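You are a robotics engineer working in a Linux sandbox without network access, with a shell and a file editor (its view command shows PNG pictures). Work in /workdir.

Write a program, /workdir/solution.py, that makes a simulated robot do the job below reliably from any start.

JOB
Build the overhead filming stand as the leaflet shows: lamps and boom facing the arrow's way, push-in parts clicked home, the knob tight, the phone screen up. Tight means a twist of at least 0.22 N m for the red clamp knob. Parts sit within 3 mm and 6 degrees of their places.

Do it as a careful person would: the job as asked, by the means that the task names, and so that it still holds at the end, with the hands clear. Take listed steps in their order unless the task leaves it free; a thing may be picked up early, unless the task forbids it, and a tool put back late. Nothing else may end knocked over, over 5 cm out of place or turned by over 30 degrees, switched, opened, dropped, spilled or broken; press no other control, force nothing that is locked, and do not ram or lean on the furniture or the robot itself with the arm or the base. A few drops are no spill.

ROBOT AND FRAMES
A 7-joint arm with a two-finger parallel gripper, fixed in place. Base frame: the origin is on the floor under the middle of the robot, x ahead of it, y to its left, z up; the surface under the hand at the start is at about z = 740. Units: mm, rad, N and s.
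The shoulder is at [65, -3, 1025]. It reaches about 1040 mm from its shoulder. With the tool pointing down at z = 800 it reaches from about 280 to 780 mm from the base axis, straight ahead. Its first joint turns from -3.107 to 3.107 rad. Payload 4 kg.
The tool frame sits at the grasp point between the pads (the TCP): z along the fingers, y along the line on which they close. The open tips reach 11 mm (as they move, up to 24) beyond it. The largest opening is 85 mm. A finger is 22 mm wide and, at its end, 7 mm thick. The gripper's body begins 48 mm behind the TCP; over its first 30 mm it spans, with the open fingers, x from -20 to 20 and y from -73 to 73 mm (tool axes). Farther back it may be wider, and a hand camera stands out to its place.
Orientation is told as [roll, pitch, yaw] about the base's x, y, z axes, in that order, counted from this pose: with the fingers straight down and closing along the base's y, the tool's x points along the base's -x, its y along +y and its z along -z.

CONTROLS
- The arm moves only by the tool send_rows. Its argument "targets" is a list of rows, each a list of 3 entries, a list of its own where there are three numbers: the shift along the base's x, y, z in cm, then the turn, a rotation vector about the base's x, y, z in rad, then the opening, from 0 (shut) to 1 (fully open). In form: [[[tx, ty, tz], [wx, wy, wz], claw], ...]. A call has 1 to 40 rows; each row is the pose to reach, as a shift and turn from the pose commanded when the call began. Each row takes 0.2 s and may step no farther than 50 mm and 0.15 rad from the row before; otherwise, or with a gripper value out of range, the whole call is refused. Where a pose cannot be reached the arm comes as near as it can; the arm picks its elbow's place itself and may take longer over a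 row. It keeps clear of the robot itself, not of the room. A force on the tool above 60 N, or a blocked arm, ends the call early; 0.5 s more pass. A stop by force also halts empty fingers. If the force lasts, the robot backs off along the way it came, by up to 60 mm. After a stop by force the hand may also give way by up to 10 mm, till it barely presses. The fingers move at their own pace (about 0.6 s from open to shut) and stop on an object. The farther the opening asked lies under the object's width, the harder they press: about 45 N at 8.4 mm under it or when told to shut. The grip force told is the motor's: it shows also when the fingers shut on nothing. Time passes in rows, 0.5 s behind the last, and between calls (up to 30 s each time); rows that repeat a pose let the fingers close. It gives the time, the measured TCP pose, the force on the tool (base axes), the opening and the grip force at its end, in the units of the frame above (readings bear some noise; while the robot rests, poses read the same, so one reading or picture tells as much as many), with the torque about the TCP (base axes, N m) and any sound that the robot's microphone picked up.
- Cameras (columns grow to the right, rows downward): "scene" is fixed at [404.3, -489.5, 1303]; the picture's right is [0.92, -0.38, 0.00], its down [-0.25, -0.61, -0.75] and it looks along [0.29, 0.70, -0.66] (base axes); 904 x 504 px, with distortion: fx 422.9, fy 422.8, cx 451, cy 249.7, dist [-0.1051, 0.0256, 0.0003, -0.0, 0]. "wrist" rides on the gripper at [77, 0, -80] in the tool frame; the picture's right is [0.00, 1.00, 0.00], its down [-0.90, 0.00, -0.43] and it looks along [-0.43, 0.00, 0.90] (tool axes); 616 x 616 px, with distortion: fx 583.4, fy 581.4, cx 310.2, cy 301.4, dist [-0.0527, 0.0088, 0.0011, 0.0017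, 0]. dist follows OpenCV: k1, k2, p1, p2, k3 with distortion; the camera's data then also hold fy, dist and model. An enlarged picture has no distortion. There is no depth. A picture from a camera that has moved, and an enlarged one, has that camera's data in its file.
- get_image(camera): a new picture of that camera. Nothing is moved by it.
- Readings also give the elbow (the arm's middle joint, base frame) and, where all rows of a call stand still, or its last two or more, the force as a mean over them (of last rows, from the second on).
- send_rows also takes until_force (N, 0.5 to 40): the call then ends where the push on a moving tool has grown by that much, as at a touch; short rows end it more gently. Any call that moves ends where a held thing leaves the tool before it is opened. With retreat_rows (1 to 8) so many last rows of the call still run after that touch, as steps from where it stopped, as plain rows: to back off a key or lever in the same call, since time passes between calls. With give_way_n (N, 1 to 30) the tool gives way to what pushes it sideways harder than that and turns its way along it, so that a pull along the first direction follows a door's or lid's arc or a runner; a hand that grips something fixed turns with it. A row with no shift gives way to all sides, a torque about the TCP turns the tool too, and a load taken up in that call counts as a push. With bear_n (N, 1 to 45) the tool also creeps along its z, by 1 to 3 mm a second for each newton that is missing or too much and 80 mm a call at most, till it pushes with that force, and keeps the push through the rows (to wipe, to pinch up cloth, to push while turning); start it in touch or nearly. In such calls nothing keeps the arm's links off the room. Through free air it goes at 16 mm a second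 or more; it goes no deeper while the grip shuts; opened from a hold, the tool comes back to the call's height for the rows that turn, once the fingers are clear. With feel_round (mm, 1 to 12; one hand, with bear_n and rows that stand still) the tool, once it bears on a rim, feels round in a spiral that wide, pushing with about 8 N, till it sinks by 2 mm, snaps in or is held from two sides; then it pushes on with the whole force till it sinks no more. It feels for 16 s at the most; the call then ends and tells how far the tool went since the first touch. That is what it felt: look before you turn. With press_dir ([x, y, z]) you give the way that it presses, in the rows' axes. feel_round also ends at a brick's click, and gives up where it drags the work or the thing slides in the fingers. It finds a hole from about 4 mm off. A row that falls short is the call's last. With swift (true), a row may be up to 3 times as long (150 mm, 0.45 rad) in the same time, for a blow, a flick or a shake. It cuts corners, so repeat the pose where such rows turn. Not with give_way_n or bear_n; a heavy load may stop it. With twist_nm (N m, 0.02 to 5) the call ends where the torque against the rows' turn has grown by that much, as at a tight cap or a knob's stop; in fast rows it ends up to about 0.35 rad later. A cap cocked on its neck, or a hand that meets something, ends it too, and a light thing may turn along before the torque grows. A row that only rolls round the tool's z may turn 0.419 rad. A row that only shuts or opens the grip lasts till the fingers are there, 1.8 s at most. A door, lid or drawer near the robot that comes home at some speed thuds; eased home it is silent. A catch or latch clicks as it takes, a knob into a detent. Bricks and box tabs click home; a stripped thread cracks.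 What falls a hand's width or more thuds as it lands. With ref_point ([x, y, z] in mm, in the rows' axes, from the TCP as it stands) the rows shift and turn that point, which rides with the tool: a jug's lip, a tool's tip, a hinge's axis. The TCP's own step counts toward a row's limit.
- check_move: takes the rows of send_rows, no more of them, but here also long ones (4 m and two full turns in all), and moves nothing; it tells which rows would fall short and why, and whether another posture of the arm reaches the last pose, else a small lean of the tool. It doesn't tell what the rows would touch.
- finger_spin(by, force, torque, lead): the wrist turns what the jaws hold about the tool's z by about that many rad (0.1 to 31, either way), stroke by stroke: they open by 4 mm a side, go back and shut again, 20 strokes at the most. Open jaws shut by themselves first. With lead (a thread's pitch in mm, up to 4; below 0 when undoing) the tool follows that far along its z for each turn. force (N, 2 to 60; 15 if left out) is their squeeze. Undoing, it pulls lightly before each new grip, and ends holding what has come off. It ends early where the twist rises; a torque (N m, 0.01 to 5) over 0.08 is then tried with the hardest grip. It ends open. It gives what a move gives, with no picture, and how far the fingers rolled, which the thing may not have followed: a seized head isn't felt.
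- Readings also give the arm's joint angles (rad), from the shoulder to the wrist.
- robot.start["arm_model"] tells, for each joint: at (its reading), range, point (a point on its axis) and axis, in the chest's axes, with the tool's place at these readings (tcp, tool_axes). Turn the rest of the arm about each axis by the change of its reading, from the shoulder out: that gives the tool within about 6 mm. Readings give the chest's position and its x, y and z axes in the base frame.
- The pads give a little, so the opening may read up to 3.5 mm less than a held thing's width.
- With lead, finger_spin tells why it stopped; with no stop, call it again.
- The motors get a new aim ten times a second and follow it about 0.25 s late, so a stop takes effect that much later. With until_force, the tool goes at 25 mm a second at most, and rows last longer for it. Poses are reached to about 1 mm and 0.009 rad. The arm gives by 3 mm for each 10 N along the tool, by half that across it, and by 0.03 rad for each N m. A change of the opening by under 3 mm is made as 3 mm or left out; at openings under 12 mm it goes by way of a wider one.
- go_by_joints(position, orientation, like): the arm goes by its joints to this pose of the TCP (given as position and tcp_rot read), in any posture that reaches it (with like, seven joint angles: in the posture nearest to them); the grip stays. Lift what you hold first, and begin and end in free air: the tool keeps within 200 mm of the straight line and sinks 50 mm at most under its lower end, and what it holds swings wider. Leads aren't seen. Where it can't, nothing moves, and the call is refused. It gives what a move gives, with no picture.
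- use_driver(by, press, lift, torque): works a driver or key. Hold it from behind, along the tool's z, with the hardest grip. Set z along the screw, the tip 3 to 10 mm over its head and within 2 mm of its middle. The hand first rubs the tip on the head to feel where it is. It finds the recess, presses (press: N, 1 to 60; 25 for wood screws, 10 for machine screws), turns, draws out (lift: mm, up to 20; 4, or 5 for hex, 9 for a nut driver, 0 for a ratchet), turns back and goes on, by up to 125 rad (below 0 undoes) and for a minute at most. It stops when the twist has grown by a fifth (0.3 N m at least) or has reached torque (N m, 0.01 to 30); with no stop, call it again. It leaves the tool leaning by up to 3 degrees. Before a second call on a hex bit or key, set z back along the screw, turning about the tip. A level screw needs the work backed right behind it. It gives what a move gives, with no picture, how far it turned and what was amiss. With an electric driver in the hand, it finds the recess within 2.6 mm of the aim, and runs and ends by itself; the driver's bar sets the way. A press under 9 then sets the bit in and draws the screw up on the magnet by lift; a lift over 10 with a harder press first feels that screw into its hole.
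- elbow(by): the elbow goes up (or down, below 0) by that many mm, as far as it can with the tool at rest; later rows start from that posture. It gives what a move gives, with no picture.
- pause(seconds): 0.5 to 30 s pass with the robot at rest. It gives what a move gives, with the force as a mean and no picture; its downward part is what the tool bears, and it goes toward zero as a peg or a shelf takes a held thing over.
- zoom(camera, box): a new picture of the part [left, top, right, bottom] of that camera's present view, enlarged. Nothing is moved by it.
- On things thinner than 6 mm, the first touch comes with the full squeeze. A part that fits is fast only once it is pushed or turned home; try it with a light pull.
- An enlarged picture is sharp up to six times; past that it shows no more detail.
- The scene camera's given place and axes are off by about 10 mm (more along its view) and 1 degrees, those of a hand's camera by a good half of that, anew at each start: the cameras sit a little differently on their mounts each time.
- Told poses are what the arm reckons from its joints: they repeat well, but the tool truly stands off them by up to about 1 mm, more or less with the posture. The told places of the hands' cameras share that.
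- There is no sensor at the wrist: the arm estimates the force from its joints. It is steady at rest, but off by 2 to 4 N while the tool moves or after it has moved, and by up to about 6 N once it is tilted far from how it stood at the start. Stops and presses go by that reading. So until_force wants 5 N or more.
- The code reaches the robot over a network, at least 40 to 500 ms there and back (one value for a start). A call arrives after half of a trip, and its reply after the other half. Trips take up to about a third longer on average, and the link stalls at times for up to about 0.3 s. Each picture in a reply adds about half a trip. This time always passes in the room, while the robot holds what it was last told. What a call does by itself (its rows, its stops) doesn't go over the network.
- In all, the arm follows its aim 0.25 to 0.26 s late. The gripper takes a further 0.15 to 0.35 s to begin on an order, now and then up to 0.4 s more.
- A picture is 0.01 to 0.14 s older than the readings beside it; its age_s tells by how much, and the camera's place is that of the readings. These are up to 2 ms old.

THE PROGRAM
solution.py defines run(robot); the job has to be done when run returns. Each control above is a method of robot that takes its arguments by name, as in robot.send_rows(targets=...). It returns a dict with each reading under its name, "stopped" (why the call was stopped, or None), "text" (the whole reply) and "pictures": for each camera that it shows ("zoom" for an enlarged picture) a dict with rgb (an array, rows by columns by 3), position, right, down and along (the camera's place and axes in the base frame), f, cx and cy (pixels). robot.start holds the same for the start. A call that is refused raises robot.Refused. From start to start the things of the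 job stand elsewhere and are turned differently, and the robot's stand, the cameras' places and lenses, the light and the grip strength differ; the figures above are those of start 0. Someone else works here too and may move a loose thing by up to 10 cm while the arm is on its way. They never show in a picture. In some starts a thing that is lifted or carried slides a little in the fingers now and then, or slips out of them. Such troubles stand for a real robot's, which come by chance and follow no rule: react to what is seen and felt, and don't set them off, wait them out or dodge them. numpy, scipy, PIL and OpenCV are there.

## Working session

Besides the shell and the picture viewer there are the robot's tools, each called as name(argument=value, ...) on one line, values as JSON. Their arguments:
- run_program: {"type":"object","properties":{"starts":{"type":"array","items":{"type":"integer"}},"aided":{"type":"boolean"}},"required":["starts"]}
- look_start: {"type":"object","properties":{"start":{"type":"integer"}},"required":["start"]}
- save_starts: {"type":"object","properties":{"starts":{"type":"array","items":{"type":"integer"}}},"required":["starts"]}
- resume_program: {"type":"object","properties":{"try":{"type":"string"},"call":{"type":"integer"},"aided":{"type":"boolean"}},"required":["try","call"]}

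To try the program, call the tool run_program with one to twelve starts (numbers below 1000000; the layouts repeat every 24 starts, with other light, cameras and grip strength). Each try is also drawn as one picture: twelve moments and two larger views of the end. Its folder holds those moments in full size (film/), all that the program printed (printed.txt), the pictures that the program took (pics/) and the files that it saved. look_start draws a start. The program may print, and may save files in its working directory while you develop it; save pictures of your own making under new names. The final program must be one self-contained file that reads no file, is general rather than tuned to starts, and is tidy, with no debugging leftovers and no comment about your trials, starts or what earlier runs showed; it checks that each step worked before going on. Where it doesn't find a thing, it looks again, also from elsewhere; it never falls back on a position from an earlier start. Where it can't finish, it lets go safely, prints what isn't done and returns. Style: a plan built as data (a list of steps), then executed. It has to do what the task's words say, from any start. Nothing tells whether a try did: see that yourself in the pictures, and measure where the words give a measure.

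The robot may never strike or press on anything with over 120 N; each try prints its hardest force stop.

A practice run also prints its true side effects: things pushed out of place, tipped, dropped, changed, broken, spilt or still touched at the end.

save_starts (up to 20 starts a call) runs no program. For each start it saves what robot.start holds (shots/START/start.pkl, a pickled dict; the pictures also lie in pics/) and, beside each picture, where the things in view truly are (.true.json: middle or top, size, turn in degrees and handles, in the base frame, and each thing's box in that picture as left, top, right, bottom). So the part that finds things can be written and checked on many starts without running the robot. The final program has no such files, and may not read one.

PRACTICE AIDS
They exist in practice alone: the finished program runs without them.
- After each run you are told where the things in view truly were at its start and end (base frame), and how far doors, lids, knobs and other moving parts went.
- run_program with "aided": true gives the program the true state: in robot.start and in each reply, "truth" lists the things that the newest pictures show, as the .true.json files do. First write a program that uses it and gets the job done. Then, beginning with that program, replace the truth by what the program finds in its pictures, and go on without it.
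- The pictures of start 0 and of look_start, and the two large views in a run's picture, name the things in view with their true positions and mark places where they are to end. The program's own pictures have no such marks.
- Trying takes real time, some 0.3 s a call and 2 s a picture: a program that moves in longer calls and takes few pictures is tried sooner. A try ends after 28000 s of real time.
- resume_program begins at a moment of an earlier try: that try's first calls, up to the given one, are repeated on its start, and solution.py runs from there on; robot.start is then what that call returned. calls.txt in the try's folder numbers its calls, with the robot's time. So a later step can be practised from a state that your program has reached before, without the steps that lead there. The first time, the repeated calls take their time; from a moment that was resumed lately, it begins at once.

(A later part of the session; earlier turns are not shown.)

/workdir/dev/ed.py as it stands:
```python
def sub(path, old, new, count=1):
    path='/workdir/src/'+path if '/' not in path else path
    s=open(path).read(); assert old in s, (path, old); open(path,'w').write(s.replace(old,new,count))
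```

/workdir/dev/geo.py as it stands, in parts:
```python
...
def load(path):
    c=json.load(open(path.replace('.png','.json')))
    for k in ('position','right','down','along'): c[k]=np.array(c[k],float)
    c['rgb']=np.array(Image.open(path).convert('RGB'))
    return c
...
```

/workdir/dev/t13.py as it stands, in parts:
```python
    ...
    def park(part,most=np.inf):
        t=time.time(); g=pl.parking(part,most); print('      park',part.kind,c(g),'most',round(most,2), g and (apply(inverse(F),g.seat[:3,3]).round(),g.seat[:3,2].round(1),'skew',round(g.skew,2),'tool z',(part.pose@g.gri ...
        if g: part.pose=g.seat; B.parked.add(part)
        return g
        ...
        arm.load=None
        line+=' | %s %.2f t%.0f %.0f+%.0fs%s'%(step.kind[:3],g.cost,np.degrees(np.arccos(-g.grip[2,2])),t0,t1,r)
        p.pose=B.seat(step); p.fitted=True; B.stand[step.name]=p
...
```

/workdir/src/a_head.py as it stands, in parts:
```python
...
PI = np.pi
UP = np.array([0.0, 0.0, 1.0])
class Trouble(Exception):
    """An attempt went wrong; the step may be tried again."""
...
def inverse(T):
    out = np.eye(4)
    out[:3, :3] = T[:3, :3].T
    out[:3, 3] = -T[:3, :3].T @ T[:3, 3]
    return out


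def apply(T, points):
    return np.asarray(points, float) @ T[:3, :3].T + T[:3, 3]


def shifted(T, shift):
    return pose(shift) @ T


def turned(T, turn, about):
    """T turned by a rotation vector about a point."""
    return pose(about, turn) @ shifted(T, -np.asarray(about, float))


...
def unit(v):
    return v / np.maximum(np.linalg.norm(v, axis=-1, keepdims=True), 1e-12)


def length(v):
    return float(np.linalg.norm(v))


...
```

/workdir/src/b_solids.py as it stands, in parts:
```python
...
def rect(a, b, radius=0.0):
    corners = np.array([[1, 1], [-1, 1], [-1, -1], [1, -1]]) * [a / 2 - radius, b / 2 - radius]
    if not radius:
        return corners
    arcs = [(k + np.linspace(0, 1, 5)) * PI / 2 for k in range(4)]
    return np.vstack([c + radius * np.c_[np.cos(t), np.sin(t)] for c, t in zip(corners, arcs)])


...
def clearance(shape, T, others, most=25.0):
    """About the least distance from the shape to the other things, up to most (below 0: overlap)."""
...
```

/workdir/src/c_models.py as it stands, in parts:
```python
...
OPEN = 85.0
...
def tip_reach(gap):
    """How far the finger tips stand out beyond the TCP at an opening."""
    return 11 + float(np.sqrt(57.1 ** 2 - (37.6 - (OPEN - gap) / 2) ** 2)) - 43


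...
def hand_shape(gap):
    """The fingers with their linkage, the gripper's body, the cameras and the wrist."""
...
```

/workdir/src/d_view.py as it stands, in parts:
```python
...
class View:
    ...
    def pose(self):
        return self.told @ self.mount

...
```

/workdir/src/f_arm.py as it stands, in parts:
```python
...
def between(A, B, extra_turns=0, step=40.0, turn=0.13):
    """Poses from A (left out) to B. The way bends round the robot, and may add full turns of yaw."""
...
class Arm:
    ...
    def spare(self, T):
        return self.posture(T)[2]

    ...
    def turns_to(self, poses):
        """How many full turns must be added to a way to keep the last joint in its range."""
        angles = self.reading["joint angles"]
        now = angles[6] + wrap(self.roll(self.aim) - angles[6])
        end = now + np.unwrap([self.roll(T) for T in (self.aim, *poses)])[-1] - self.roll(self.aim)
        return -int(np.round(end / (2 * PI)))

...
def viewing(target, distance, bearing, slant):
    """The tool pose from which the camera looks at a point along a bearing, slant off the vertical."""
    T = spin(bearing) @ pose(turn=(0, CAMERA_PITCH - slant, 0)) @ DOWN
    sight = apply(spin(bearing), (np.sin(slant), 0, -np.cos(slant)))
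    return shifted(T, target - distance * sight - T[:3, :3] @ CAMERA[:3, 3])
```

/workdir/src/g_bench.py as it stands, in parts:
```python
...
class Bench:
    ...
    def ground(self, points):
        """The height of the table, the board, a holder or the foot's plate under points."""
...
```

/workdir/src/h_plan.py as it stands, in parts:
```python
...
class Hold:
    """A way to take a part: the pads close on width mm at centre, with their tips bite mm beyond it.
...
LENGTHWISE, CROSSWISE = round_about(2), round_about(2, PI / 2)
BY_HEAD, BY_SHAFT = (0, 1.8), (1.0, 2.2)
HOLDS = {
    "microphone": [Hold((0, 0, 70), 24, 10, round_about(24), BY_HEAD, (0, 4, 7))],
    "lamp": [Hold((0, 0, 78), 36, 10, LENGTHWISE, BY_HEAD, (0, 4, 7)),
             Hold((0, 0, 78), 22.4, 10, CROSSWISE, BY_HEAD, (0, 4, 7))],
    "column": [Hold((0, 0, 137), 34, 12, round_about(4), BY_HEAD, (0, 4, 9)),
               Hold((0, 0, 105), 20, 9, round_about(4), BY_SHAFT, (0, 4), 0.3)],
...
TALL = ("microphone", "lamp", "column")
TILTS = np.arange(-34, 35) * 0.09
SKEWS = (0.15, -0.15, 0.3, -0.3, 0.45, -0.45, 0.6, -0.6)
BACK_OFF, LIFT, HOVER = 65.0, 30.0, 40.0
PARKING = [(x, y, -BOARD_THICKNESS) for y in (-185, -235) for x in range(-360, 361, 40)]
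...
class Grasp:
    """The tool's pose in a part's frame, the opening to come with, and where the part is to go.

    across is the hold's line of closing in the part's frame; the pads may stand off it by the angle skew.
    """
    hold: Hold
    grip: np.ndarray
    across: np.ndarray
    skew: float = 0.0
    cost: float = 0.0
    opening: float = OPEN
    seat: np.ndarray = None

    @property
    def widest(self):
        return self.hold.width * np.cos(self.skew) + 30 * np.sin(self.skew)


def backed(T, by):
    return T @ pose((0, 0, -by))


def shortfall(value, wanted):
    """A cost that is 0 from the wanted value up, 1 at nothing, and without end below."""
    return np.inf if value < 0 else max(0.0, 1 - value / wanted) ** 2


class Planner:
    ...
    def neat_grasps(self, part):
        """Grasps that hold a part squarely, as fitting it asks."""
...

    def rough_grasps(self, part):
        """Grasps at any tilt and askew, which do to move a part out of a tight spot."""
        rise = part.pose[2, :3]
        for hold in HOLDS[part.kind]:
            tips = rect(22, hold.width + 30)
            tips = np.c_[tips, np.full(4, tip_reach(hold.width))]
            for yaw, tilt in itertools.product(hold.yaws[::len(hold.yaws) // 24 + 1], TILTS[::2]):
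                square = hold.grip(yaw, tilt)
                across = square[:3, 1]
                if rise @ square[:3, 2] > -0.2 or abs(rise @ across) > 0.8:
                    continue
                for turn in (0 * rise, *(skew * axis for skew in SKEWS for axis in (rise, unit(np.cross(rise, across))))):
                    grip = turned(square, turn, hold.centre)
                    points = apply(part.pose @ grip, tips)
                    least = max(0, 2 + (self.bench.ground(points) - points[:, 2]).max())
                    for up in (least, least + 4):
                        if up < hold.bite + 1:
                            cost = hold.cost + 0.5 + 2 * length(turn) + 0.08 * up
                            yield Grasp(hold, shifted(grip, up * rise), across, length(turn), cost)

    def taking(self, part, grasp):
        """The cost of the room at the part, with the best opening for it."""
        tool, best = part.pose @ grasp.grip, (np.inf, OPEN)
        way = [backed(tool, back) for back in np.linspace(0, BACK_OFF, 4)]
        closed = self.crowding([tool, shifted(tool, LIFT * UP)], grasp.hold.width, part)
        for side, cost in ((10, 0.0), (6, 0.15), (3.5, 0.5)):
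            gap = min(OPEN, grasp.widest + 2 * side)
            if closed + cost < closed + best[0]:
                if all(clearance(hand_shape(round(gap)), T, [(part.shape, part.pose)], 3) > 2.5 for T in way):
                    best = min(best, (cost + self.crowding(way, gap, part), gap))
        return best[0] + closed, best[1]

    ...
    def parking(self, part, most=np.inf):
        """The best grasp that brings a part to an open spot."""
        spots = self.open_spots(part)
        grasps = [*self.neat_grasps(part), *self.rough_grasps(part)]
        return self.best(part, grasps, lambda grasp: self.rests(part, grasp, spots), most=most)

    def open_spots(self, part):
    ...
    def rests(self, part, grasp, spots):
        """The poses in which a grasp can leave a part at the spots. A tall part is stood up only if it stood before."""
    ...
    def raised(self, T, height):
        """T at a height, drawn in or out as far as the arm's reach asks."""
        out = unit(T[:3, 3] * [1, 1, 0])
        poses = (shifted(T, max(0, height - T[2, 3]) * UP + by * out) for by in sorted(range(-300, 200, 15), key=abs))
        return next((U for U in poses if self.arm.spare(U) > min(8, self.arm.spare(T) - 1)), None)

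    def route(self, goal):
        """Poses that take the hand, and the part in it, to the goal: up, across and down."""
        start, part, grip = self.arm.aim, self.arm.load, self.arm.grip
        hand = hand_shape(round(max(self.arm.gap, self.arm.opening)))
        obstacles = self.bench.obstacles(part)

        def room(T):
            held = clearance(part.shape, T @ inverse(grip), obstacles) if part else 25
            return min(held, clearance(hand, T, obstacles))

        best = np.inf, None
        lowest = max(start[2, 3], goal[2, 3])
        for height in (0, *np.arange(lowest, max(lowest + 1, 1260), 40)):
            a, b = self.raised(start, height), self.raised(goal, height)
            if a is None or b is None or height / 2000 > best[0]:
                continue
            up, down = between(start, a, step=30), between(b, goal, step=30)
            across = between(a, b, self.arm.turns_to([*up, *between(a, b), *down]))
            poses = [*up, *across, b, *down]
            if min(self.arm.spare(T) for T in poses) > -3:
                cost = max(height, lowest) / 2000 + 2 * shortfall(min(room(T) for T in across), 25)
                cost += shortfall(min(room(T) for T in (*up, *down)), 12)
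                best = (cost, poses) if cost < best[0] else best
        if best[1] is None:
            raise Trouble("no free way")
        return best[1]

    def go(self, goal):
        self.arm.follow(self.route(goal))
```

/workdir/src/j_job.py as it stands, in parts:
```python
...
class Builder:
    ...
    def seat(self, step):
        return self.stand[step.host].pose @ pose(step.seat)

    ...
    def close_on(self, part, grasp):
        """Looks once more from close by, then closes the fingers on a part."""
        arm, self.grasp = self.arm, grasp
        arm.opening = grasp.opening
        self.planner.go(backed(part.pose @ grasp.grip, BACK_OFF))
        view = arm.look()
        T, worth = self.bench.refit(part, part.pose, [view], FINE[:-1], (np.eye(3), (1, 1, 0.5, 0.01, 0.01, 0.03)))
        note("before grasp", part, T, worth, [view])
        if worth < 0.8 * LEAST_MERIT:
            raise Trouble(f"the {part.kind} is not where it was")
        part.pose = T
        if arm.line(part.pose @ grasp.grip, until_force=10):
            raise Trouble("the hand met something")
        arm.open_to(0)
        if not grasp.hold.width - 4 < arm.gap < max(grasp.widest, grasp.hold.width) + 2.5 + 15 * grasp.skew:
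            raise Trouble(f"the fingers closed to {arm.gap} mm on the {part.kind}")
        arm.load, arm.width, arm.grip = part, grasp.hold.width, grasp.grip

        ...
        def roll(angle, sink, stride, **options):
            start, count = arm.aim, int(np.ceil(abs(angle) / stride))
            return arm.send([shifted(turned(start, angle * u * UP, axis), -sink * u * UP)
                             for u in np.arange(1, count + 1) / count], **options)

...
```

```bash
cd /workdir; cat > /tmp/e5.py <<'EOF'
exec(open('dev/ed.py').read())
s=open('src/h_plan.py').read()
a=s.index('    def rough_grasps('); b=s.index('    def taking(')
s=s[:a]+'''    def rough_grasps(self, part, count):
        """Random grasps at any tilt, askew and off the middle, which do to get a part out of a tight spot."""
        rise, holds, dice = part.pose[2, :3], HOLDS[part.kind], np.random.default_rng(count)
        for hold in dice.choice(holds, count):
            square = hold.grip(dice.choice(hold.yaws), dice.uniform(-PI, PI))
            across, tip = square[:3, 1], tip_reach(hold.width)
            if rise @ square[:3, 2] > -0.2 or abs(rise @ across) > 0.8:
                continue
            turn = dice.normal(0, 0.22) * rise + dice.normal(0, 0.15) * unit(np.cross(rise, across))
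            aside = dice.integers(2) * dice.uniform(-0.5, 0.5) * max(0, OPEN - hold.width - 10)
            grip = turned(square, turn, hold.centre) @ pose((0, aside, -dice.uniform(0, hold.bite / 2)))
            corners = apply(part.pose @ grip, np.c_[rect(22, hold.width + 2 * abs(aside) + 25), np.full(4, tip)])
            grip = shifted(grip, max(0, dice.uniform(2, 5) + (self.bench.ground(corners) - corners[:, 2]).max()) * rise)
            x, _, z = apply(inverse(grip), hold.centre)
            if abs(x) < 9 and z < tip and length(turn) < 0.6:
                cost = hold.cost + 0.5 + 2 * length(turn) + 0.03 * abs(aside) + 0.08 * (hold.bite - tip + z)
                yield Grasp(hold, grip, across, length(turn), aside, cost)

'''+s[b:]
a=s.index('    def route('); b=s.index('    def go(')
s=s[:a]+'''    def room(self, poses):
        """The least room that the hand, and the part in it, have at the poses."""
        arm, obstacles = self.arm, self.bench.obstacles(self.arm.load)
        bodies = [(hand_shape(round(max(arm.gap, arm.opening))), np.eye(4))]
        bodies += [(arm.load.shape, inverse(arm.grip))] if arm.load else []
        least = 25.0
        for T, (shape, place) in itertools.product(poses, bodies):
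            least = clearance(shape, T @ place, obstacles, least) if least > 0 else least
        return least

    def arch(self, start, goal):
        """The best way up, across and down, or None."""
        best = np.inf, None
        lowest = max(start[2, 3], goal[2, 3])
        for height in (0, *np.arange(lowest, max(lowest + 1, 1260), 40)):
            a, b = self.raised(start, height), self.raised(goal, height)
            if a is None or b is None or height / 2000 > best[0]:
                continue
            up, down = between(start, a, step=30), between(b, goal, step=30)
            across = between(a, b, self.arm.turns_to([start, *up, *between(a, b), *down]))
            poses = [*up, *across, *down] if height else across
            if min(self.arm.spare(T) for T in poses) > -3:
                cost = max(height, lowest) / 2000 + 2 * shortfall(self.room(across), 25)
                cost += shortfall(self.room([*up, *down]), 12)
                best = (cost, poses) if cost < best[0] else best
        return best[1]

    def route(self, goal):
        """Poses that take the hand to the goal; out of tight spots and into them it moves along its own axis."""
        start = self.arm.aim
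        for out, back in sorted(itertools.product((0, 80, 160), repeat=2), key=sum):
            leaving = [backed(start, by) for by in range(20, out + 1, 20)]
            coming = [backed(goal, by) for by in range(back - 20, -1, -20)]
            if self.room(leaving + coming) > 0 and all(self.arm.spare(T) > -3 for T in leaving + coming):
                poses = self.arch(backed(start, out), backed(goal, back))
                if poses:
                    return leaving + poses + coming
        raise Trouble("no free way")

'''+s[b:]
open('src/h_plan.py','w').write(s)
sub('h_plan.py','''        grasps = [*self.neat_grasps(part), *self.rough_grasps(part)]
        return self.best(part, grasps, lambda grasp: self.rests(part, grasp, spots), most=most)
''','''        for count in (3000, 60000):
            grasps = [*self.neat_grasps(part), *self.rough_grasps(part, count)]
            grasp = self.best(part, grasps, lambda grasp: self.rests(part, grasp, spots), most=most)
            if grasp or most < np.inf:
                return grasp
''')
sub('h_plan.py','''    skew: float = 0.0
''','''    skew: float = 0.0
    aside: float = 0.0
''')
sub('h_plan.py','the pads may stand off it by the angle skew.','the pads may stand off it by the angle skew,\n    and their middle aside mm off the part\'s.')
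sub('h_plan.py','+ 30 * np.sin(self.skew)','+ 22 * np.sin(self.skew)')
sub('h_plan.py','gap = min(OPEN, grasp.widest + 2 * side)','gap = min(OPEN, grasp.widest + 2 * (side + abs(grasp.aside)))')
sub('h_plan.py','SKEWS = (0.15, -0.15, 0.3, -0.3, 0.45, -0.45, 0.6, -0.6)\n','')
sub('h_plan.py','''             Hold((0, 0, 78), 22.4,''','''             Hold((0, 0, 85), 36, 6, LENGTHWISE, BY_HEAD, (0,), 0.8),
             Hold((0, 0, 78), 22.4,''')
sub('h_plan.py','TILTS = np.arange(-34, 35) * 0.09','TILTS = np.arange(-24, 25) * 0.09')
sub('j_job.py','part, grasp.hold.width, grasp.grip','part, grasp.hold.width, grasp.grip @ pose((0, -grasp.aside, 0))')
sub('dev/t13.py',"'skew',round(g.skew,2),","'skew',round(g.skew,2),'aside',round(g.aside),")
sub('dev/t13.py',"        if g: part.pose=g.seat;","""        if g:
            arm.aim=viewing(apply(F,(0,0,0)),450,0,.5); arm.reading=dict(arm.reading,finger_gap=85); arm.reading['joint angles']=[0]*6+[arm.roll(arm.aim)]; arm.opening=g.opening; t=time.time()
            try:
                w=pl.route(backed(part.pose@g.grip,BACK_OFF)); print('        way in',len(w),round(pl.room(w),1),round(time.time()-t))
                arm.aim=shifted(part.pose@g.grip,LIFT*UP); arm.reading=dict(arm.reading,finger_gap=g.hold.width); arm.reading['joint angles']=[0]*6+[arm.roll(arm.aim)]; arm.opening=0; arm.load,arm.grip=part,g.grip@pose((0,-g.aside,0))
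                w=pl.route(shifted(g.seat@arm.grip,HOVER*UP)); print('        way out',len(w),round(pl.room(w),1),round(time.time()-t))
            except Trouble as e: print('!!!',e)
            arm.load=None
        if g: part.pose=g.seat;""")
sub('dev/t13.py',"np.arccos(-g.grip[2,2])","np.arccos(min(1,-g.grip[2,2]))")
EOF
python3 /tmp/e5.py
export OMP_NUM_THREADS=1; (timeout 550 python3 -u dev/t13.py 0 1 > /tmp/o1 2>&1 &  timeout 550 python3 -u dev/t13.py 2 9 8 > /tmp/o2 2>&1; wait); cat /tmp/o1 /tmp/o2
```

```text
start 0
      park lamp None most inf None 21 s
   !!! right lamp no way to take the lamp 21.7
 | mic 0.38 t10 2+3s | lam 0.50 t26 0+0s | col 0.01 t0 0+0s | boo 0.22 t0 0+0s | kno 0.00 t0 0+0s | wei 0.00 t0 0+1s | wei 0.00 t0 0+0s | cra 0.16 t0 0+0s | pho 0.00 t0 0+0s
start 1
      park lamp 0.21 most 2.52 (array([-280., -235.,   -9.]), array([0., 0., 1.]), 'skew', 0.0, 'aside', 0, 'tool z', array([ 0.18,  0.03, -0.98]), 'w', 36, 56) 1 s
        way in 24 25.0 0
        way out 20 25.0 0
 | mic 0.09 t5 1+1s | lam 0.20 t10 0+8s | lam 0.33 t15 0+0s | col 0.00 t0 0+0s | boo 0.16 t5 0+0s | kno 0.00 t0 0+0s | wei 0.00 t0 0+1s | wei 0.00 t0 0+0s | cra 0.71 t0 0+0s | pho 0.00 t0 0+0s
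start 2
      park weight 0.0 most 2.6 (array([ 320., -185.,   -9.]), array([0., 0., 1.]), 'skew', 0.0, 'aside', 0, 'tool z', array([ 0., -0., -1.]), 'w', 38, 58) 1 s
        way in 37 25.0 0
        way out 16 25.0 0
      park weight 0.0 most 2.6 (array([-280., -235.,   -9.]), array([0., 0., 1.]), 'skew', 0.0, 'aside', 0, 'tool z', array([ 0., -0., -1.]), 'w', 38, 58) 1 s
        way in 36 25.0 0
        way out 16 25.0 0
      park column None most 1.89 None 5 s
 | mic 0.00 t0 7+1s | lam 0.11 t5 1+0s | lam 0.30 t15 0+0s | col 3.19 t67 0+7s | boo 0.00 t0 0+0s | kno 0.00 t0 0+0s | wei 0.00 t0 0+1s | wei 0.00 t0 0+0s | cra 0.00 t0 0+0s | pho 0.00 t0 0+0s
start 9
      park knob 0.66 most 2.6 (array([-280., -235.,   -9.]), array([0., 0., 1.]), 'skew', 0.02, 'aside', 0, 'tool z', array([ 0.17,  0.17, -0.97]), 'w', 40.6, 61) 1 s
        way in 7 25.0 0
        way out 14 25.0 0
 | mic 0.05 t0 2+1s | lam 1.08 t41 0+2s | lam 1.59 t62 0+1s | col 0.01 t0 0+0s | boo 0.00 t0 0+0s | kno 0.00 t0 0+0s | wei 0.00 t0 0+1s | wei 0.00 t0 0+0s | cra 0.16 t0 0+0s | pho 0.00 t0 0+0s
start 8
      park weight 0.0 most 2.6 (array([-320., -185.,   -9.]), array([0., 0., 1.]), 'skew', 0.0, 'aside', 0, 'tool z', array([ 0., -0., -1.]), 'w', 38, 58) 1 s
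        way in 46 25.0 0
        way out 15 25.0 0
 | mic 0.42 t21 3+3s | lam 0.07 t0 0+4s | lam 2.24 t57 0+3s | col 0.00 t0 0+0s | boo 0.00 t0 0+0s | kno 0.00 t0 0+0s | wei 0.00 t0 0+1s | wei 0.00 t0 0+0s | cra 0.16 t0 0+0s | pho 0.00 t0 0+0s
```

```bash
cd /workdir; ls; wc -l src/*; cat src/a_head.py src/f_arm.py
```

```text
dev
old
pics
runs
shots
solution.py
src
start0
   93 src/a_head.py
  157 src/b_solids.py
  150 src/c_models.py
  225 src/d_view.py
   44 src/e_search.py
  110 src/e_search2.py
  166 src/f_arm.py
  188 src/g_bench.py
  277 src/h_plan.py
  117 src/i_scout.py
  379 src/j_job.py
 1906 total
"""Builds the overhead filming stand.

The parts are found by fitting models of them to the edges in the wrist camera's pictures.
Each step of PLAN picks one part, measures how it sits in the fingers, fits it and checks it.
Units are mm, rad and N; poses are 4 x 4 matrices in the base frame unless said otherwise.
"""
import copy
import itertools
import re
from dataclasses import dataclass
from functools import cache

import cv2
import numpy as np
from scipy.optimize import least_squares
from scipy.spatial.transform import Rotation

PI = np.pi
UP = np.array([0.0, 0.0, 1.0])


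class Trouble(Exception):
    """An attempt went wrong; the step may be tried again."""


# ---------------------------------------------------------------- poses

def pose(shift=(0, 0, 0), turn=(0, 0, 0)):
    T = np.eye(4)
    T[:3, :3] = cv2.Rodrigues(np.array(turn, float))[0]
    T[:3, 3] = shift
    return T


def spin(angle):
    return pose(turn=(0, 0, angle))


def inverse(T):
    out = np.eye(4)
    out[:3, :3] = T[:3, :3].T
    out[:3, 3] = -T[:3, :3].T @ T[:3, 3]
    return out


def apply(T, points):
    return np.asarray(points, float) @ T[:3, :3].T + T[:3, 3]


def shifted(T, shift):
    return pose(shift) @ T


def turned(T, turn, about):
    """T turned by a rotation vector about a point."""
    return pose(about, turn) @ shifted(T, -np.asarray(about, float))


def turn_between(A, B):
    """The rotation vector that takes the axes of A to those of B."""
    return Rotation.from_matrix(B[:3, :3] @ A[:3, :3].T).as_rotvec()


def halfway(A, B):
    return turned(shifted(A, (B - A)[:3, 3] / 2), turn_between(A, B) / 2, (A + B)[:3, 3] / 2)


def unit(v):
    return v / np.maximum(np.linalg.norm(v, axis=-1, keepdims=True), 1e-12)


def length(v):
    return float(np.linalg.norm(v))


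def swing(a, b):
    """The smallest rotation vector that takes direction a to direction b."""
    axis = np.cross(a, b)
    return unit(axis) * np.arctan2(length(axis), np.dot(a, b))


def heading(v):
    return float(np.arctan2(v[1], v[0]))


def second(pair):
    return pair[1]


def wrap(angle):
    return (angle + PI) % (2 * PI) - PI


# ---------------------------------------------------------------- the arm

UPPER_ARM, FOREARM = 420.8, 314.4
LONGEST_REACH, SHORTEST_REACH = 726.0, 300.0
WRIST_BEND = 1.98
GIVE = 0.6  # mm that the commanded pose runs ahead of the tool for each N of a push


def tool_pose(reading):
    T = pose(reading["position"])
    T[:3, :3] = Rotation.from_euler("xyz", reading["tcp_rot"]).as_matrix() @ DOWN[:3, :3]
    return T


def lean_and_yaw(T):
    """The tool's turn as a lean of its z from straight down, after a turn about the vertical."""
    lean = swing(-UP, T[:3, 2])
    return lean, heading(-(pose(turn=-lean) @ T)[:3, 0])


def leaning(position, lean, yaw):
    return pose(position, lean) @ spin(yaw) @ DOWN


def between(A, B, extra_turns=0, step=40.0, turn=0.13):
    """Poses from A (left out) to B. The way bends round the robot, and may add full turns of yaw."""
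    (lean_a, yaw_a), (lean_b, yaw_b) = lean_and_yaw(A), lean_and_yaw(B)
    a, b = A[:3, 3], B[:3, 3]
    yaw = wrap(yaw_b - yaw_a) + 2 * PI * extra_turns
    sweep = wrap(heading(b) - heading(a))
    sweep *= abs(sweep) > 0.3
    end = apply(spin(-sweep), b)
    count = int(max((length(end - a) + abs(sweep) * 800) / step, (abs(yaw) + length(lean_b - lean_a)) / turn)) + 1
    return [leaning(apply(spin(u * sweep), a + u * (end - a)), lean_a + u * (lean_b - lean_a), yaw_a + u * yaw)
            for u in np.arange(1, count + 1) / count]


class Arm:
    """The robot's controls, in terms of tool poses.

    aim is the commanded pose, load the held part, grip the tool's pose in that part's frame, width the
    opening at which it was taken, and clicks the number of push fits heard to go home less those heard to let go.
    """

    def __init__(self, robot):
        self.robot = robot
        self.reading = robot.start
        self.aim = tool_pose(robot.start)
        self.opening = OPEN
        self.load = self.grip = None
        self.width = self.clicks = 0
        self.mount = np.eye(4)
        self.lens = View(robot.start["pictures"]["wrist"])
        chest = np.array(robot.start["chest position"], float)
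        self.shoulder = chest + np.array(robot.start["arm_model"]["point"][0]) * [1, 1, 0]

    @property
    def tool(self):
        return tool_pose(self.reading)

    @property
    def gap(self):
        return self.reading["finger_gap"]

    def posture(self, T):
        """Wrist, elbow and spare reach in mm for a tool pose, with the elbow straight up."""
        wrist = T[:3, 3] - WRIST * T[:3, 2]
        far = length(wrist - self.shoulder)
        out = (wrist - self.shoulder) / far
        along = min((far ** 2 + UPPER_ARM ** 2 - FOREARM ** 2) / (2 * far), UPPER_ARM)
        elbow = self.shoulder + along * out + np.sqrt(UPPER_ARM ** 2 - along ** 2) * unit(UP - out[2] * out)
        bend = np.arccos(np.clip(unit(wrist - elbow) @ T[:3, 2], -1, 1))
        return wrist, elbow, min(LONGEST_REACH - far, far - SHORTEST_REACH, (WRIST_BEND - bend) * 150)

    def spare(self, T):
        return self.posture(T)[2]

    def roll(self, T):
        """About the last joint's angle at a tool pose."""
        wrist, elbow, _ = self.posture(T)
        side = unit(np.cross(UP, wrist - self.shoulder))
        side = pose(turn=swing(unit(wrist - elbow), T[:3, 2]))[:3, :3] @ side
        return np.arctan2(side @ T[:3, 0], -side @ T[:3, 1])

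    def rows(self, poses, start):
        rows, last = [], np.zeros(3)
        for T in poses:
            turn = turn_between(start, T)
            last = min((turn + 2 * PI * k * unit(turn) for k in (0, -1, 1)), key=lambda w: length(w - last))
            rows.append([((T[:3, 3] - start[:3, 3]) / 10).tolist(), last.tolist(), self.opening / OPEN])
        return rows

    def send(self, poses, **options):
        """Sends rows and keeps track of the commanded pose; gives the reason if they were stopped."""
        reading = self.reading = self.robot.send_rows(targets=self.rows(poses, self.aim), **options)
        heard = " ".join(re.findall(r"heard:.*", reading["text"]))
        self.clicks += heard.count("snap") - heard.count("pop")
        self.aim = self.tool if reading["stopped"] or "out of reach" in reading["text"] else poses[-1]
        if self.load and (self.gap < self.width - 6 or "left the tool" in reading["text"]):
            self.width = 0
            raise Trouble(f"the {self.load.kind} slipped")
        return reading["stopped"]

    def follow(self, poses):
        """Moves through free air."""
        poses = [*poses, poses[-1]]
        for first in range(0, len(poses), 20):
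            if self.send(poses[first:first + 20]):
                raise Trouble(f"a move was stopped: {self.reading['stopped']}")
        if not self.near(poses[-1], 2.5, 0.03) and self.near(poses[-1], 30, 0.2):
            self.aim = self.tool
            self.line(poses[-1], until_force=10)
        if not self.near(poses[-1], 4, 0.04):
            raise Trouble("the arm fell short of a pose")

    def near(self, T, far, angle):
        return length((self.tool - T)[:3, 3]) < far and length(turn_between(self.tool, T)) < angle

    def line(self, goal, step=20.0, **options):
        """Moves straight to a pose; gives the reason if it is stopped."""
        return self.send([*between(self.aim, goal, step=step, turn=0.08), goal], **options)

    def open_to(self, opening):
        self.opening = min(opening, OPEN)
        self.send([self.aim] * 3)

    def bear(self, force, rows, **options):
        """Pushes straight down with a force, which lasts till the next move."""
        if not self.send([self.aim] * rows, bear_n=force, press_dir=[0, 0, -1], **options):
            self.aim = shifted(self.tool, -GIVE * max(0, self.reading["wrist_force"][2]) * UP)

    def turns_to(self, poses):
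        """How many full turns must be added to a way to keep the last joint in its range."""
        angles = self.reading["joint angles"]
        now = angles[6] + wrap(self.roll(self.aim) - angles[6])
        end = now + np.unwrap([self.roll(T) for T in (self.aim, *poses)])[-1] - self.roll(self.aim)
        return -int(np.round(end / (2 * PI)))

    def view(self, picture):
        """A picture from the wrist camera. Its pose tells the tool's more finely than the readings do."""
        tool = camera_pose(picture) @ inverse(CAMERA)
        self.aim = halfway(self.aim, tool)
        return View(picture, self.mount, [(finger_shape(round(self.gap)), tool)])

    def look(self, points=None, margin=8.0):
        """A picture from the wrist camera, enlarged to the points if any are given."""
        if points is None:
            return self.view(self.robot.get_image(camera="wrist")["pictures"]["wrist"])
        self.lens.told, self.lens.mount = self.aim @ CAMERA, self.mount
        pixels, depth = self.lens.project(points)
        size = np.array(self.lens.rgb.shape[1::-1])
        low, high = pixels.min(0).clip(0, size), pixels.max(0).clip(0, size)
        half = (high - low).max() / 2 + margin * self.lens.K[0, 0] / np.median(depth)
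        half = np.clip(half, size.min() / 11, size.min() / 2)
        middle = ((low + high) / 2).clip(half, size - half)
        box = [int(v) for v in np.r_[middle - half, middle + half]]
        return self.view(self.robot.zoom(camera="wrist", box=box)["pictures"]["zoom"])


def viewing(target, distance, bearing, slant):
    """The tool pose from which the camera looks at a point along a bearing, slant off the vertical."""
    T = spin(bearing) @ pose(turn=(0, CAMERA_PITCH - slant, 0)) @ DOWN
    sight = apply(spin(bearing), (np.sin(slant), 0, -np.cos(slant)))
    return shifted(T, target - distance * sight - T[:3, :3] @ CAMERA[:3, 3])
```

```bash
cd /workdir; cat src/j_job.py
```

```text
# ---------------------------------------------------------------- the job

@dataclass(frozen=True)
class Step:
    """Puts a part at a seat in the frame of an earlier step's part.

    The part goes depth mm in. The hand leaves it short mm above the seat, and finish names what takes it home.
    """
    name: str
    kind: str
    host: str
    seat: tuple
    depth: float
    finish: str = None
    short: float = 0.0


PLAN = [
    Step("microphone", "microphone", "foot", (-40, -43, 13), 12, "press"),
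    Step("left lamp", "lamp", "foot", (44, 45, 13), 12, "press"),
    Step("right lamp", "lamp", "foot", (44, -45, 13), 12, "press"),
    Step("column", "column", "foot", (8, 0, 12), 28, "press"),
    Step("boom", "boom", "column", (0, 0, 141), 26),
    Step("knob", "knob", "column", (0, 0, 161), 6.5, "screw", 5.5),
    Step("lower weight", "weight", "boom", (PIN, 0, 20), 34),
    Step("upper weight", "weight", "boom", (PIN, 0, 34), 20),
    Step("cradle", "cradle", "boom", (SLOT, 0, 8), 12, "press", 4.5),
    Step("phone", "phone", "cradle", (0, 0, 17), 6.5),
]
ATTEMPTS = 5
AWKWARD = 1.3
PRESS_POINTS = {"microphone": (0, 0, 84), "lamp": (0, 0, 92), "column": (0, 0, 167.5), "cradle": (0, 0, 17)}
THREAD_PITCH = 1.25
TIGHT = 0.33
PRELOAD = 3.0


def alike(kind, seat):
    """The poses that are as right for a part as its seat."""
    return [seat @ spin(angle) for angle in round_about(FOLDS[kind] or 12)]


def misfit(kind, seat, T):
    """How far a part's pose is off its seat: sideways and upwards in mm, and in rad."""
    D = inverse(seat) @ T
    yaw = wrap(FOLDS[kind] * heading(D[:3, 0])) / max(FOLDS[kind], 1)
    return length(D[:2, 3]), D[2, 3], float(np.hypot(yaw, length(swing(UP, D[:3, 2]))))


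class Builder:
    """Carries out steps. stand holds the parts that are at their seats, by their steps' names."""

    def __init__(self, scout):
        self.scout, self.arm, self.bench, self.planner = scout, scout.arm, scout.bench, scout.planner
        self.stand = {"foot": self.bench.foot}
        self.checked, self.parked = {}, set()
        self.grasp = None

    def seat(self, step):
        return self.stand[step.host].pose @ pose(step.seat)

    # ------------------------------------------------------------ taking and leaving

    def close_on(self, part, grasp):
        """Looks once more from close by, then closes the fingers on a part."""
        arm, self.grasp = self.arm, grasp
        arm.opening = grasp.opening
        self.planner.go(backed(part.pose @ grasp.grip, BACK_OFF))
        view = arm.look()
        T, worth = self.bench.refit(part, part.pose, [view], FINE[:-1], (np.eye(3), (1, 1, 0.5, 0.01, 0.01, 0.03)))
        note("before grasp", part, T, worth, [view])
        if worth < 0.8 * LEAST_MERIT:
            raise Trouble(f"the {part.kind} is not where it was")
        part.pose = T
        if arm.line(part.pose @ grasp.grip, until_force=10):
            raise Trouble("the hand met something")
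        arm.open_to(0)
        if not grasp.hold.width - 4 < arm.gap < max(grasp.widest, grasp.hold.width) + 2.5 + 15 * grasp.skew:
            raise Trouble(f"the fingers closed to {arm.gap} mm on the {part.kind}")
        arm.load, arm.width, arm.grip = part, grasp.hold.width, grasp.grip @ pose((0, -grasp.aside, 0))

    def take(self, part, grasp):
        self.close_on(part, grasp)
        self.arm.line(shifted(self.arm.aim, LIFT * UP))

    def measure(self, host=None):
        """Fits the held part, which may have slid in the fingers, and its host in one picture; tells if that worked."""
        arm, bench, part = self.arm, self.bench, self.arm.load
        view = arm.look(apply(arm.aim @ inverse(arm.grip), part.shape.corners), 22)
        tool = view.hand[0][1]
        part.pose = tool @ inverse(arm.grip)
        fits = [bench.refit(part, part.pose, [view], FINE, (tool[:3, :3], (1, 0.7, 1, 0.01, 0.02, 0.015)))]
        for x, z, tilt in ((0, 0, 0), (0, 5, 0), (0, -5, 0), (4, 0, 0), (-4, 0, 0), (0, 0, 0.12), (0, 0, -0.12)):
            guess = tool @ pose((x, 0, z), (0, tilt, 0)) @ inverse(arm.grip)
            fits.append(bench.refit(part, guess, [view], (4, 3, *FINE), (tool[:3, :3], (5, 0.7, 5, 0.01, 0.15, 0.015))))
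        T, worth = max(fits, key=second)
        T, worth = fits[0] if fits[0][1] > 0.93 * worth else (T, worth)
        note("in hand", part, T, worth, [view])
        if worth < 0.7 * LEAST_MERIT:
            return False
        part.pose, arm.grip = T, inverse(T) @ tool
        if host:
            T, worth = bench.refit(host, host.pose, [view], FINE, (np.eye(3), (1, 1, 0.3, 0.001, 0.001, 0.004)))
            note("host", host, T, worth, [view])
            host.pose = T if worth > 0.7 * LEAST_MERIT else host.pose
        return True

    def let_go(self):
        arm = self.arm
        arm.load.pose, arm.load = arm.tool @ inverse(arm.grip), None
        arm.open_to(arm.gap + 14)
        arm.line(backed(arm.aim, BACK_OFF))

    def set_down(self, seat):
        """Puts the held part down on the table."""
        arm = self.arm
        self.planner.go(shifted(seat @ arm.grip, HOVER * UP))
        if not self.grasp.skew:
            self.measure()
        if not arm.line(shifted(seat @ arm.grip, 6 * UP), until_force=7):
            arm.line(shifted(seat @ arm.grip, -4 * UP), step=3, until_force=6)
        self.let_go()

    def park(self, part, most=np.inf):
        """Moves a part to an open spot, if that costs less than most."""
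        grasp = self.planner.parking(part, most)
        note("park", part.kind, grasp)
        if grasp:
            self.take(part, grasp)
            self.set_down(grasp.seat)
            self.parked.add(part)
        return grasp

    # ------------------------------------------------------------ looking ahead

    def later_cost(self, part, steps):
        """What taking a part will cost once the steps before its own have made the stand bigger."""
        future = copy.copy(self.bench)
        last = max(k for k, step in enumerate(steps) if step.kind == part.kind)
        gone = {step.kind for step in steps[:last]} - {part.kind}
        future.parts = [other for other in self.bench.parts if other.fitted or other.kind not in gone]
        poses = {name: other.pose for name, other in self.stand.items()}
        for step in steps[:last]:
            poses[step.name] = poses[step.host] @ pose(step.seat)
            future.parts.append(Part(step.kind, poses[step.name], True))
        step = steps[last]
        seats = alike(part.kind, poses[step.host] @ pose(step.seat))
        grasp = Planner(self.arm, future).grasp(part, seats, step.depth, step.short, 3 * AWKWARD)
        return grasp.cost if grasp else np.inf

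    def clear_ahead(self, steps):
        """Parks the parts that the growing stand would keep the hand from."""
        for part in self.bench.loose():
            if part.kind in (*TALL, steps[0].kind) or part.pose is None:
                continue
            if part in self.checked and length(self.checked[part] - part.middle) < 6:
                continue
            cost = self.later_cost(part, steps)
            note("ahead", part.kind, cost)
            if cost > AWKWARD and self.planner.parking(part, cost - 0.5):
                while part.pose is not None and not self.scout.locate(part):
                    pass
                if part.pose is None:
                    continue
                cost = self.later_cost(part, steps)
                if cost > AWKWARD:
                    self.park(part, min(cost - 0.5, 2 * AWKWARD))
                    continue
            if cost <= AWKWARD:
                self.checked[part] = part.middle

    # ------------------------------------------------------------ putting a part in

    def choose(self, step):
        """A part for the step and a grasp that takes it to its seat, after parking it if need be."""
        for _ in range(6):
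            if not self.bench.loose(step.kind):
                self.scout.seek()
            if not self.bench.loose(step.kind):
                raise Trouble(f"no {step.kind} was found")
            if not all(part.pose is not None and self.scout.locate(part) for part in self.bench.loose(step.kind)):
                continue
            choices = [(part, self.planner.grasp(part, alike(step.kind, self.seat(step)), step.depth, step.short))
                       for part in self.bench.loose(step.kind)]
            part, grasp = min(choices, key=lambda choice: choice[1].cost if choice[1] else np.inf)
            note("grasp", grasp)
            if not grasp:
                if not any(self.park(part) for part, _ in choices):
                    break
            elif grasp.cost < 2 * AWKWARD or part in self.parked or not self.park(part, grasp.cost - AWKWARD):
                turn = inverse(self.seat(step)) @ grasp.seat
                part.pose, grasp.grip, grasp.across = part.pose @ inverse(turn), turn @ grasp.grip, apply(turn, grasp.across)
                return part, grasp
        raise Trouble(f"no way to take the {step.kind}")

    def insert(self, step):
        """Lines the held part up over its seat and slides it in, feeling for the hole if it stays on the rim."""
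        arm, part, host = self.arm, self.arm.load, self.stand[step.host]

        def above(height):
            return shifted(self.seat(step) @ arm.grip, height * UP)

        def height():
            return arm.tool[2, 3] - above(0)[2, 3]

        over = above(step.depth + HOVER)
        self.planner.go(over if step.host == "foot" else over @ pose((0, 35, 0)))
        for _ in range(3):
            self.measure(host)
            arm.line(above(step.depth + HOVER))
            arm.line(above(step.depth + 4), until_force=7)
            self.measure(host)
            arm.line(above(step.depth + 2), until_force=7)
            arm.line(above(step.short - 2), step=5, until_force=7)
            note("lowered", height())
            if height() > step.short + 3:
                arm.bear(12, 5, feel_round=3)
                arm.line(arm.tool)
                note("felt", height())
            self.measure(host)
            aside, up, turn = misfit(step.kind, self.seat(step), part.pose)
            note("misfit", aside, up, turn)
            if aside < 2 and up < step.short + 3.5 and turn < 0.1:
                return
            arm.line(shifted(arm.aim, (step.depth - up + HOVER) * UP))
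        raise Trouble(f"the {step.kind} did not go in")

    def press(self, step, part):
        """Pushes a part with the shut finger tips, harder and harder until it clicks."""
        arm = self.arm
        wanted = 1 + sum(other.finish == "press" and other.name in self.stand for other in PLAN)
        if arm.clicks >= wanted:
            return
        touch = self.planner.touch(apply(part.pose, PRESS_POINTS[part.kind]))
        arm.open_to(0)
        self.planner.go(shifted(touch, 25 * UP))
        arm.look()
        arm.line(shifted(touch, 5 * UP), until_force=7)
        arm.line(shifted(touch, -7 * UP), step=4, until_force=7)
        for force in (12, 18, 24, 30, 38):
            if arm.clicks < wanted:
                arm.bear(force, 12)
                note("pressed", force, arm.tool[2, 3] - touch[2, 3], arm.clicks)
        arm.line(shifted(touch, 40 * UP))
        arm.open_to(OPEN)
        if arm.clicks < wanted:
            raise Trouble(f"the {part.kind} did not click")

    def screw(self, step, part):
        """Turns the knob down in half turns, leaning on it so that the column stays in its socket."""
        arm, seat = self.arm, self.seat(step)
        axis, free = seat[:3, 3], []

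        def roll(angle, sink, stride, **options):
            start, count = arm.aim, int(np.ceil(abs(angle) / stride))
            return arm.send([shifted(turned(start, angle * u * UP, axis), -sink * u * UP)
                             for u in np.arange(1, count + 1) / count], **options)

        def twist():
            return arm.reading["ft_torque"][2] - np.median(free or [0.1])

        def tighten():
            twists = []
            while len(twists) < 15 and (len(twists) < 5 or max(twists[-2:]) > 0.15):
                roll(-0.04, 0, 0.015)
                twists.append(twist())
                note("twist", twists[-1])
                if len(twists) > 1 and min(twists[-2:]) > TIGHT:
                    return True

        if not arm.load:
            grasp = self.planner.grasp(part, [part.pose], 0)
            if not grasp:
                raise Trouble("no way to take the knob")
            self.close_on(part, grasp)
        arm.load, level = None, arm.tool[2, 3]
        for _ in range(18):
            arm.line(shifted(arm.aim, (level - PRELOAD - arm.aim[2, 3]) * UP))
            angle = np.clip(arm.reading["joint angles"][6] + 2.2, 0.1, PI)
            stopped = roll(-angle, THREAD_PITCH * angle / (2 * PI), 0.09, twist_nm=0.17)
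            level = max(level - THREAD_PITCH * angle / (2 * PI), (seat @ arm.grip)[2, 3])
            tight = False
            if stopped or twist() > 0.17:
                arm.line(shifted(arm.aim, (level - PRELOAD - arm.aim[2, 3]) * UP))
                tight = tighten()
            else:
                free.append(arm.reading["ft_torque"][2])
            note("stroke", twist(), arm.clicks, arm.tool[:3, 3] - (seat @ arm.grip)[:3, 3], arm.reading["wrist_force"], arm.gap)
            if abs(arm.gap - arm.width) > 4:
                break
            arm.open_to(arm.width + 12)
            if tight:
                arm.line(backed(arm.aim, BACK_OFF))
                return
            arm.line(shifted(arm.aim, np.r_[axis[:2], level] - arm.aim[:3, 3]))
            roll(np.round((1.5 - arm.reading["joint angles"][6]) / (PI / 6)) * PI / 6, 0, 0.3)
            arm.open_to(0)
        raise Trouble("the knob did not get tight")

    # ------------------------------------------------------------ a whole step

    def confirm(self, step, part, slack=0.0):
        """Looks whether a part sits at its seat. If it does not, it counts as loose again."""
        seat = self.seat(step)
        if not FOLDS[step.kind] and part.pose is not None:
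            seat = seat @ spin(heading((inverse(seat) @ part.pose)[:3, 0]))
        part.pose = T = self.scout.inspect(part, seat)
        if T is not None:
            aside, up, turn = misfit(step.kind, self.seat(step), T)
            note("result", aside, up, turn)
        part.fitted = T is not None and aside < 2.5 and abs(up) < 2.5 + slack and turn < 0.09
        if part.fitted:
            part.pose = T if slack or step.kind in ("boom", "cradle") else halfway(T, seat)
            self.stand[step.name] = part
        else:
            self.stand.pop(step.name, None)
        return part.fitted

    def perform(self, steps):
        step = steps[0]
        if step.name not in self.stand:
            self.clear_ahead(steps)
            part, grasp = self.choose(step)
            self.take(part, grasp)
            self.insert(step)
            self.stand[step.name], part.fitted = part, True
            if step.finish != "screw":
                self.let_go()
        part = self.stand[step.name]
        if step.finish:
            getattr(self, step.finish)(step, part)
        if not self.confirm(step, part):
            raise Trouble(f"the {step.name} is not in its place")

    def recover(self, step):
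        """Frees the hand after a trouble, and looks what has become of the part."""
        arm, place = self.arm, self.arm.tool[:3, 3]
        part = arm.load or self.stand.get(step.name)
        arm.width = 0
        arm.send([arm.aim] * 4)
        if arm.load and not part.fitted and arm.gap > 4:
            arm.width = arm.gap
            arm.line(shifted(arm.aim, (step.depth + LIFT) * UP), until_force=15)
            self.grasp.grip = arm.grip
            seat = self.planner.placing(part, self.grasp, self.planner.rests(part, self.grasp, self.planner.open_spots(part)), 0, 0)[1]
            if seat is None:
                raise Trouble(f"no place to put the {part.kind} down")
            return self.set_down(seat)
        arm.load = None
        if arm.opening < arm.gap + 5:
            arm.open_to(arm.gap + 14)
        arm.line(backed(arm.aim, BACK_OFF), until_force=15)
        arm.open_to(OPEN)
        if part:
            part.pose = part.pose if part.fitted else None
            near = part.kind == step.kind and length((place - self.seat(step)[:3, 3])[:2]) < 70
            if not (near and self.confirm(step, part, step.short + 2)) and part.pose is None:
                self.scout.seek(place)

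    def build(self, steps):
        """Works through the steps; gives those that are not done."""
        for k, step in enumerate(steps):
            note("STEP", PLAN.index(step))
            for attempt in range(ATTEMPTS):
                try:
                    if attempt:
                        self.recover(step)
                    self.perform(steps[k:])
                    break
                except (Trouble, self.arm.robot.Refused) as trouble:
                    print(f"{step.name}: {trouble}")
            else:
                return steps[k:]
        return []


def run(robot):
    left = Builder(Scout(Arm(robot))).build(PLAN)
    print("not done:", ", ".join(step.name for step in left)) if left else print("the stand is built")
```

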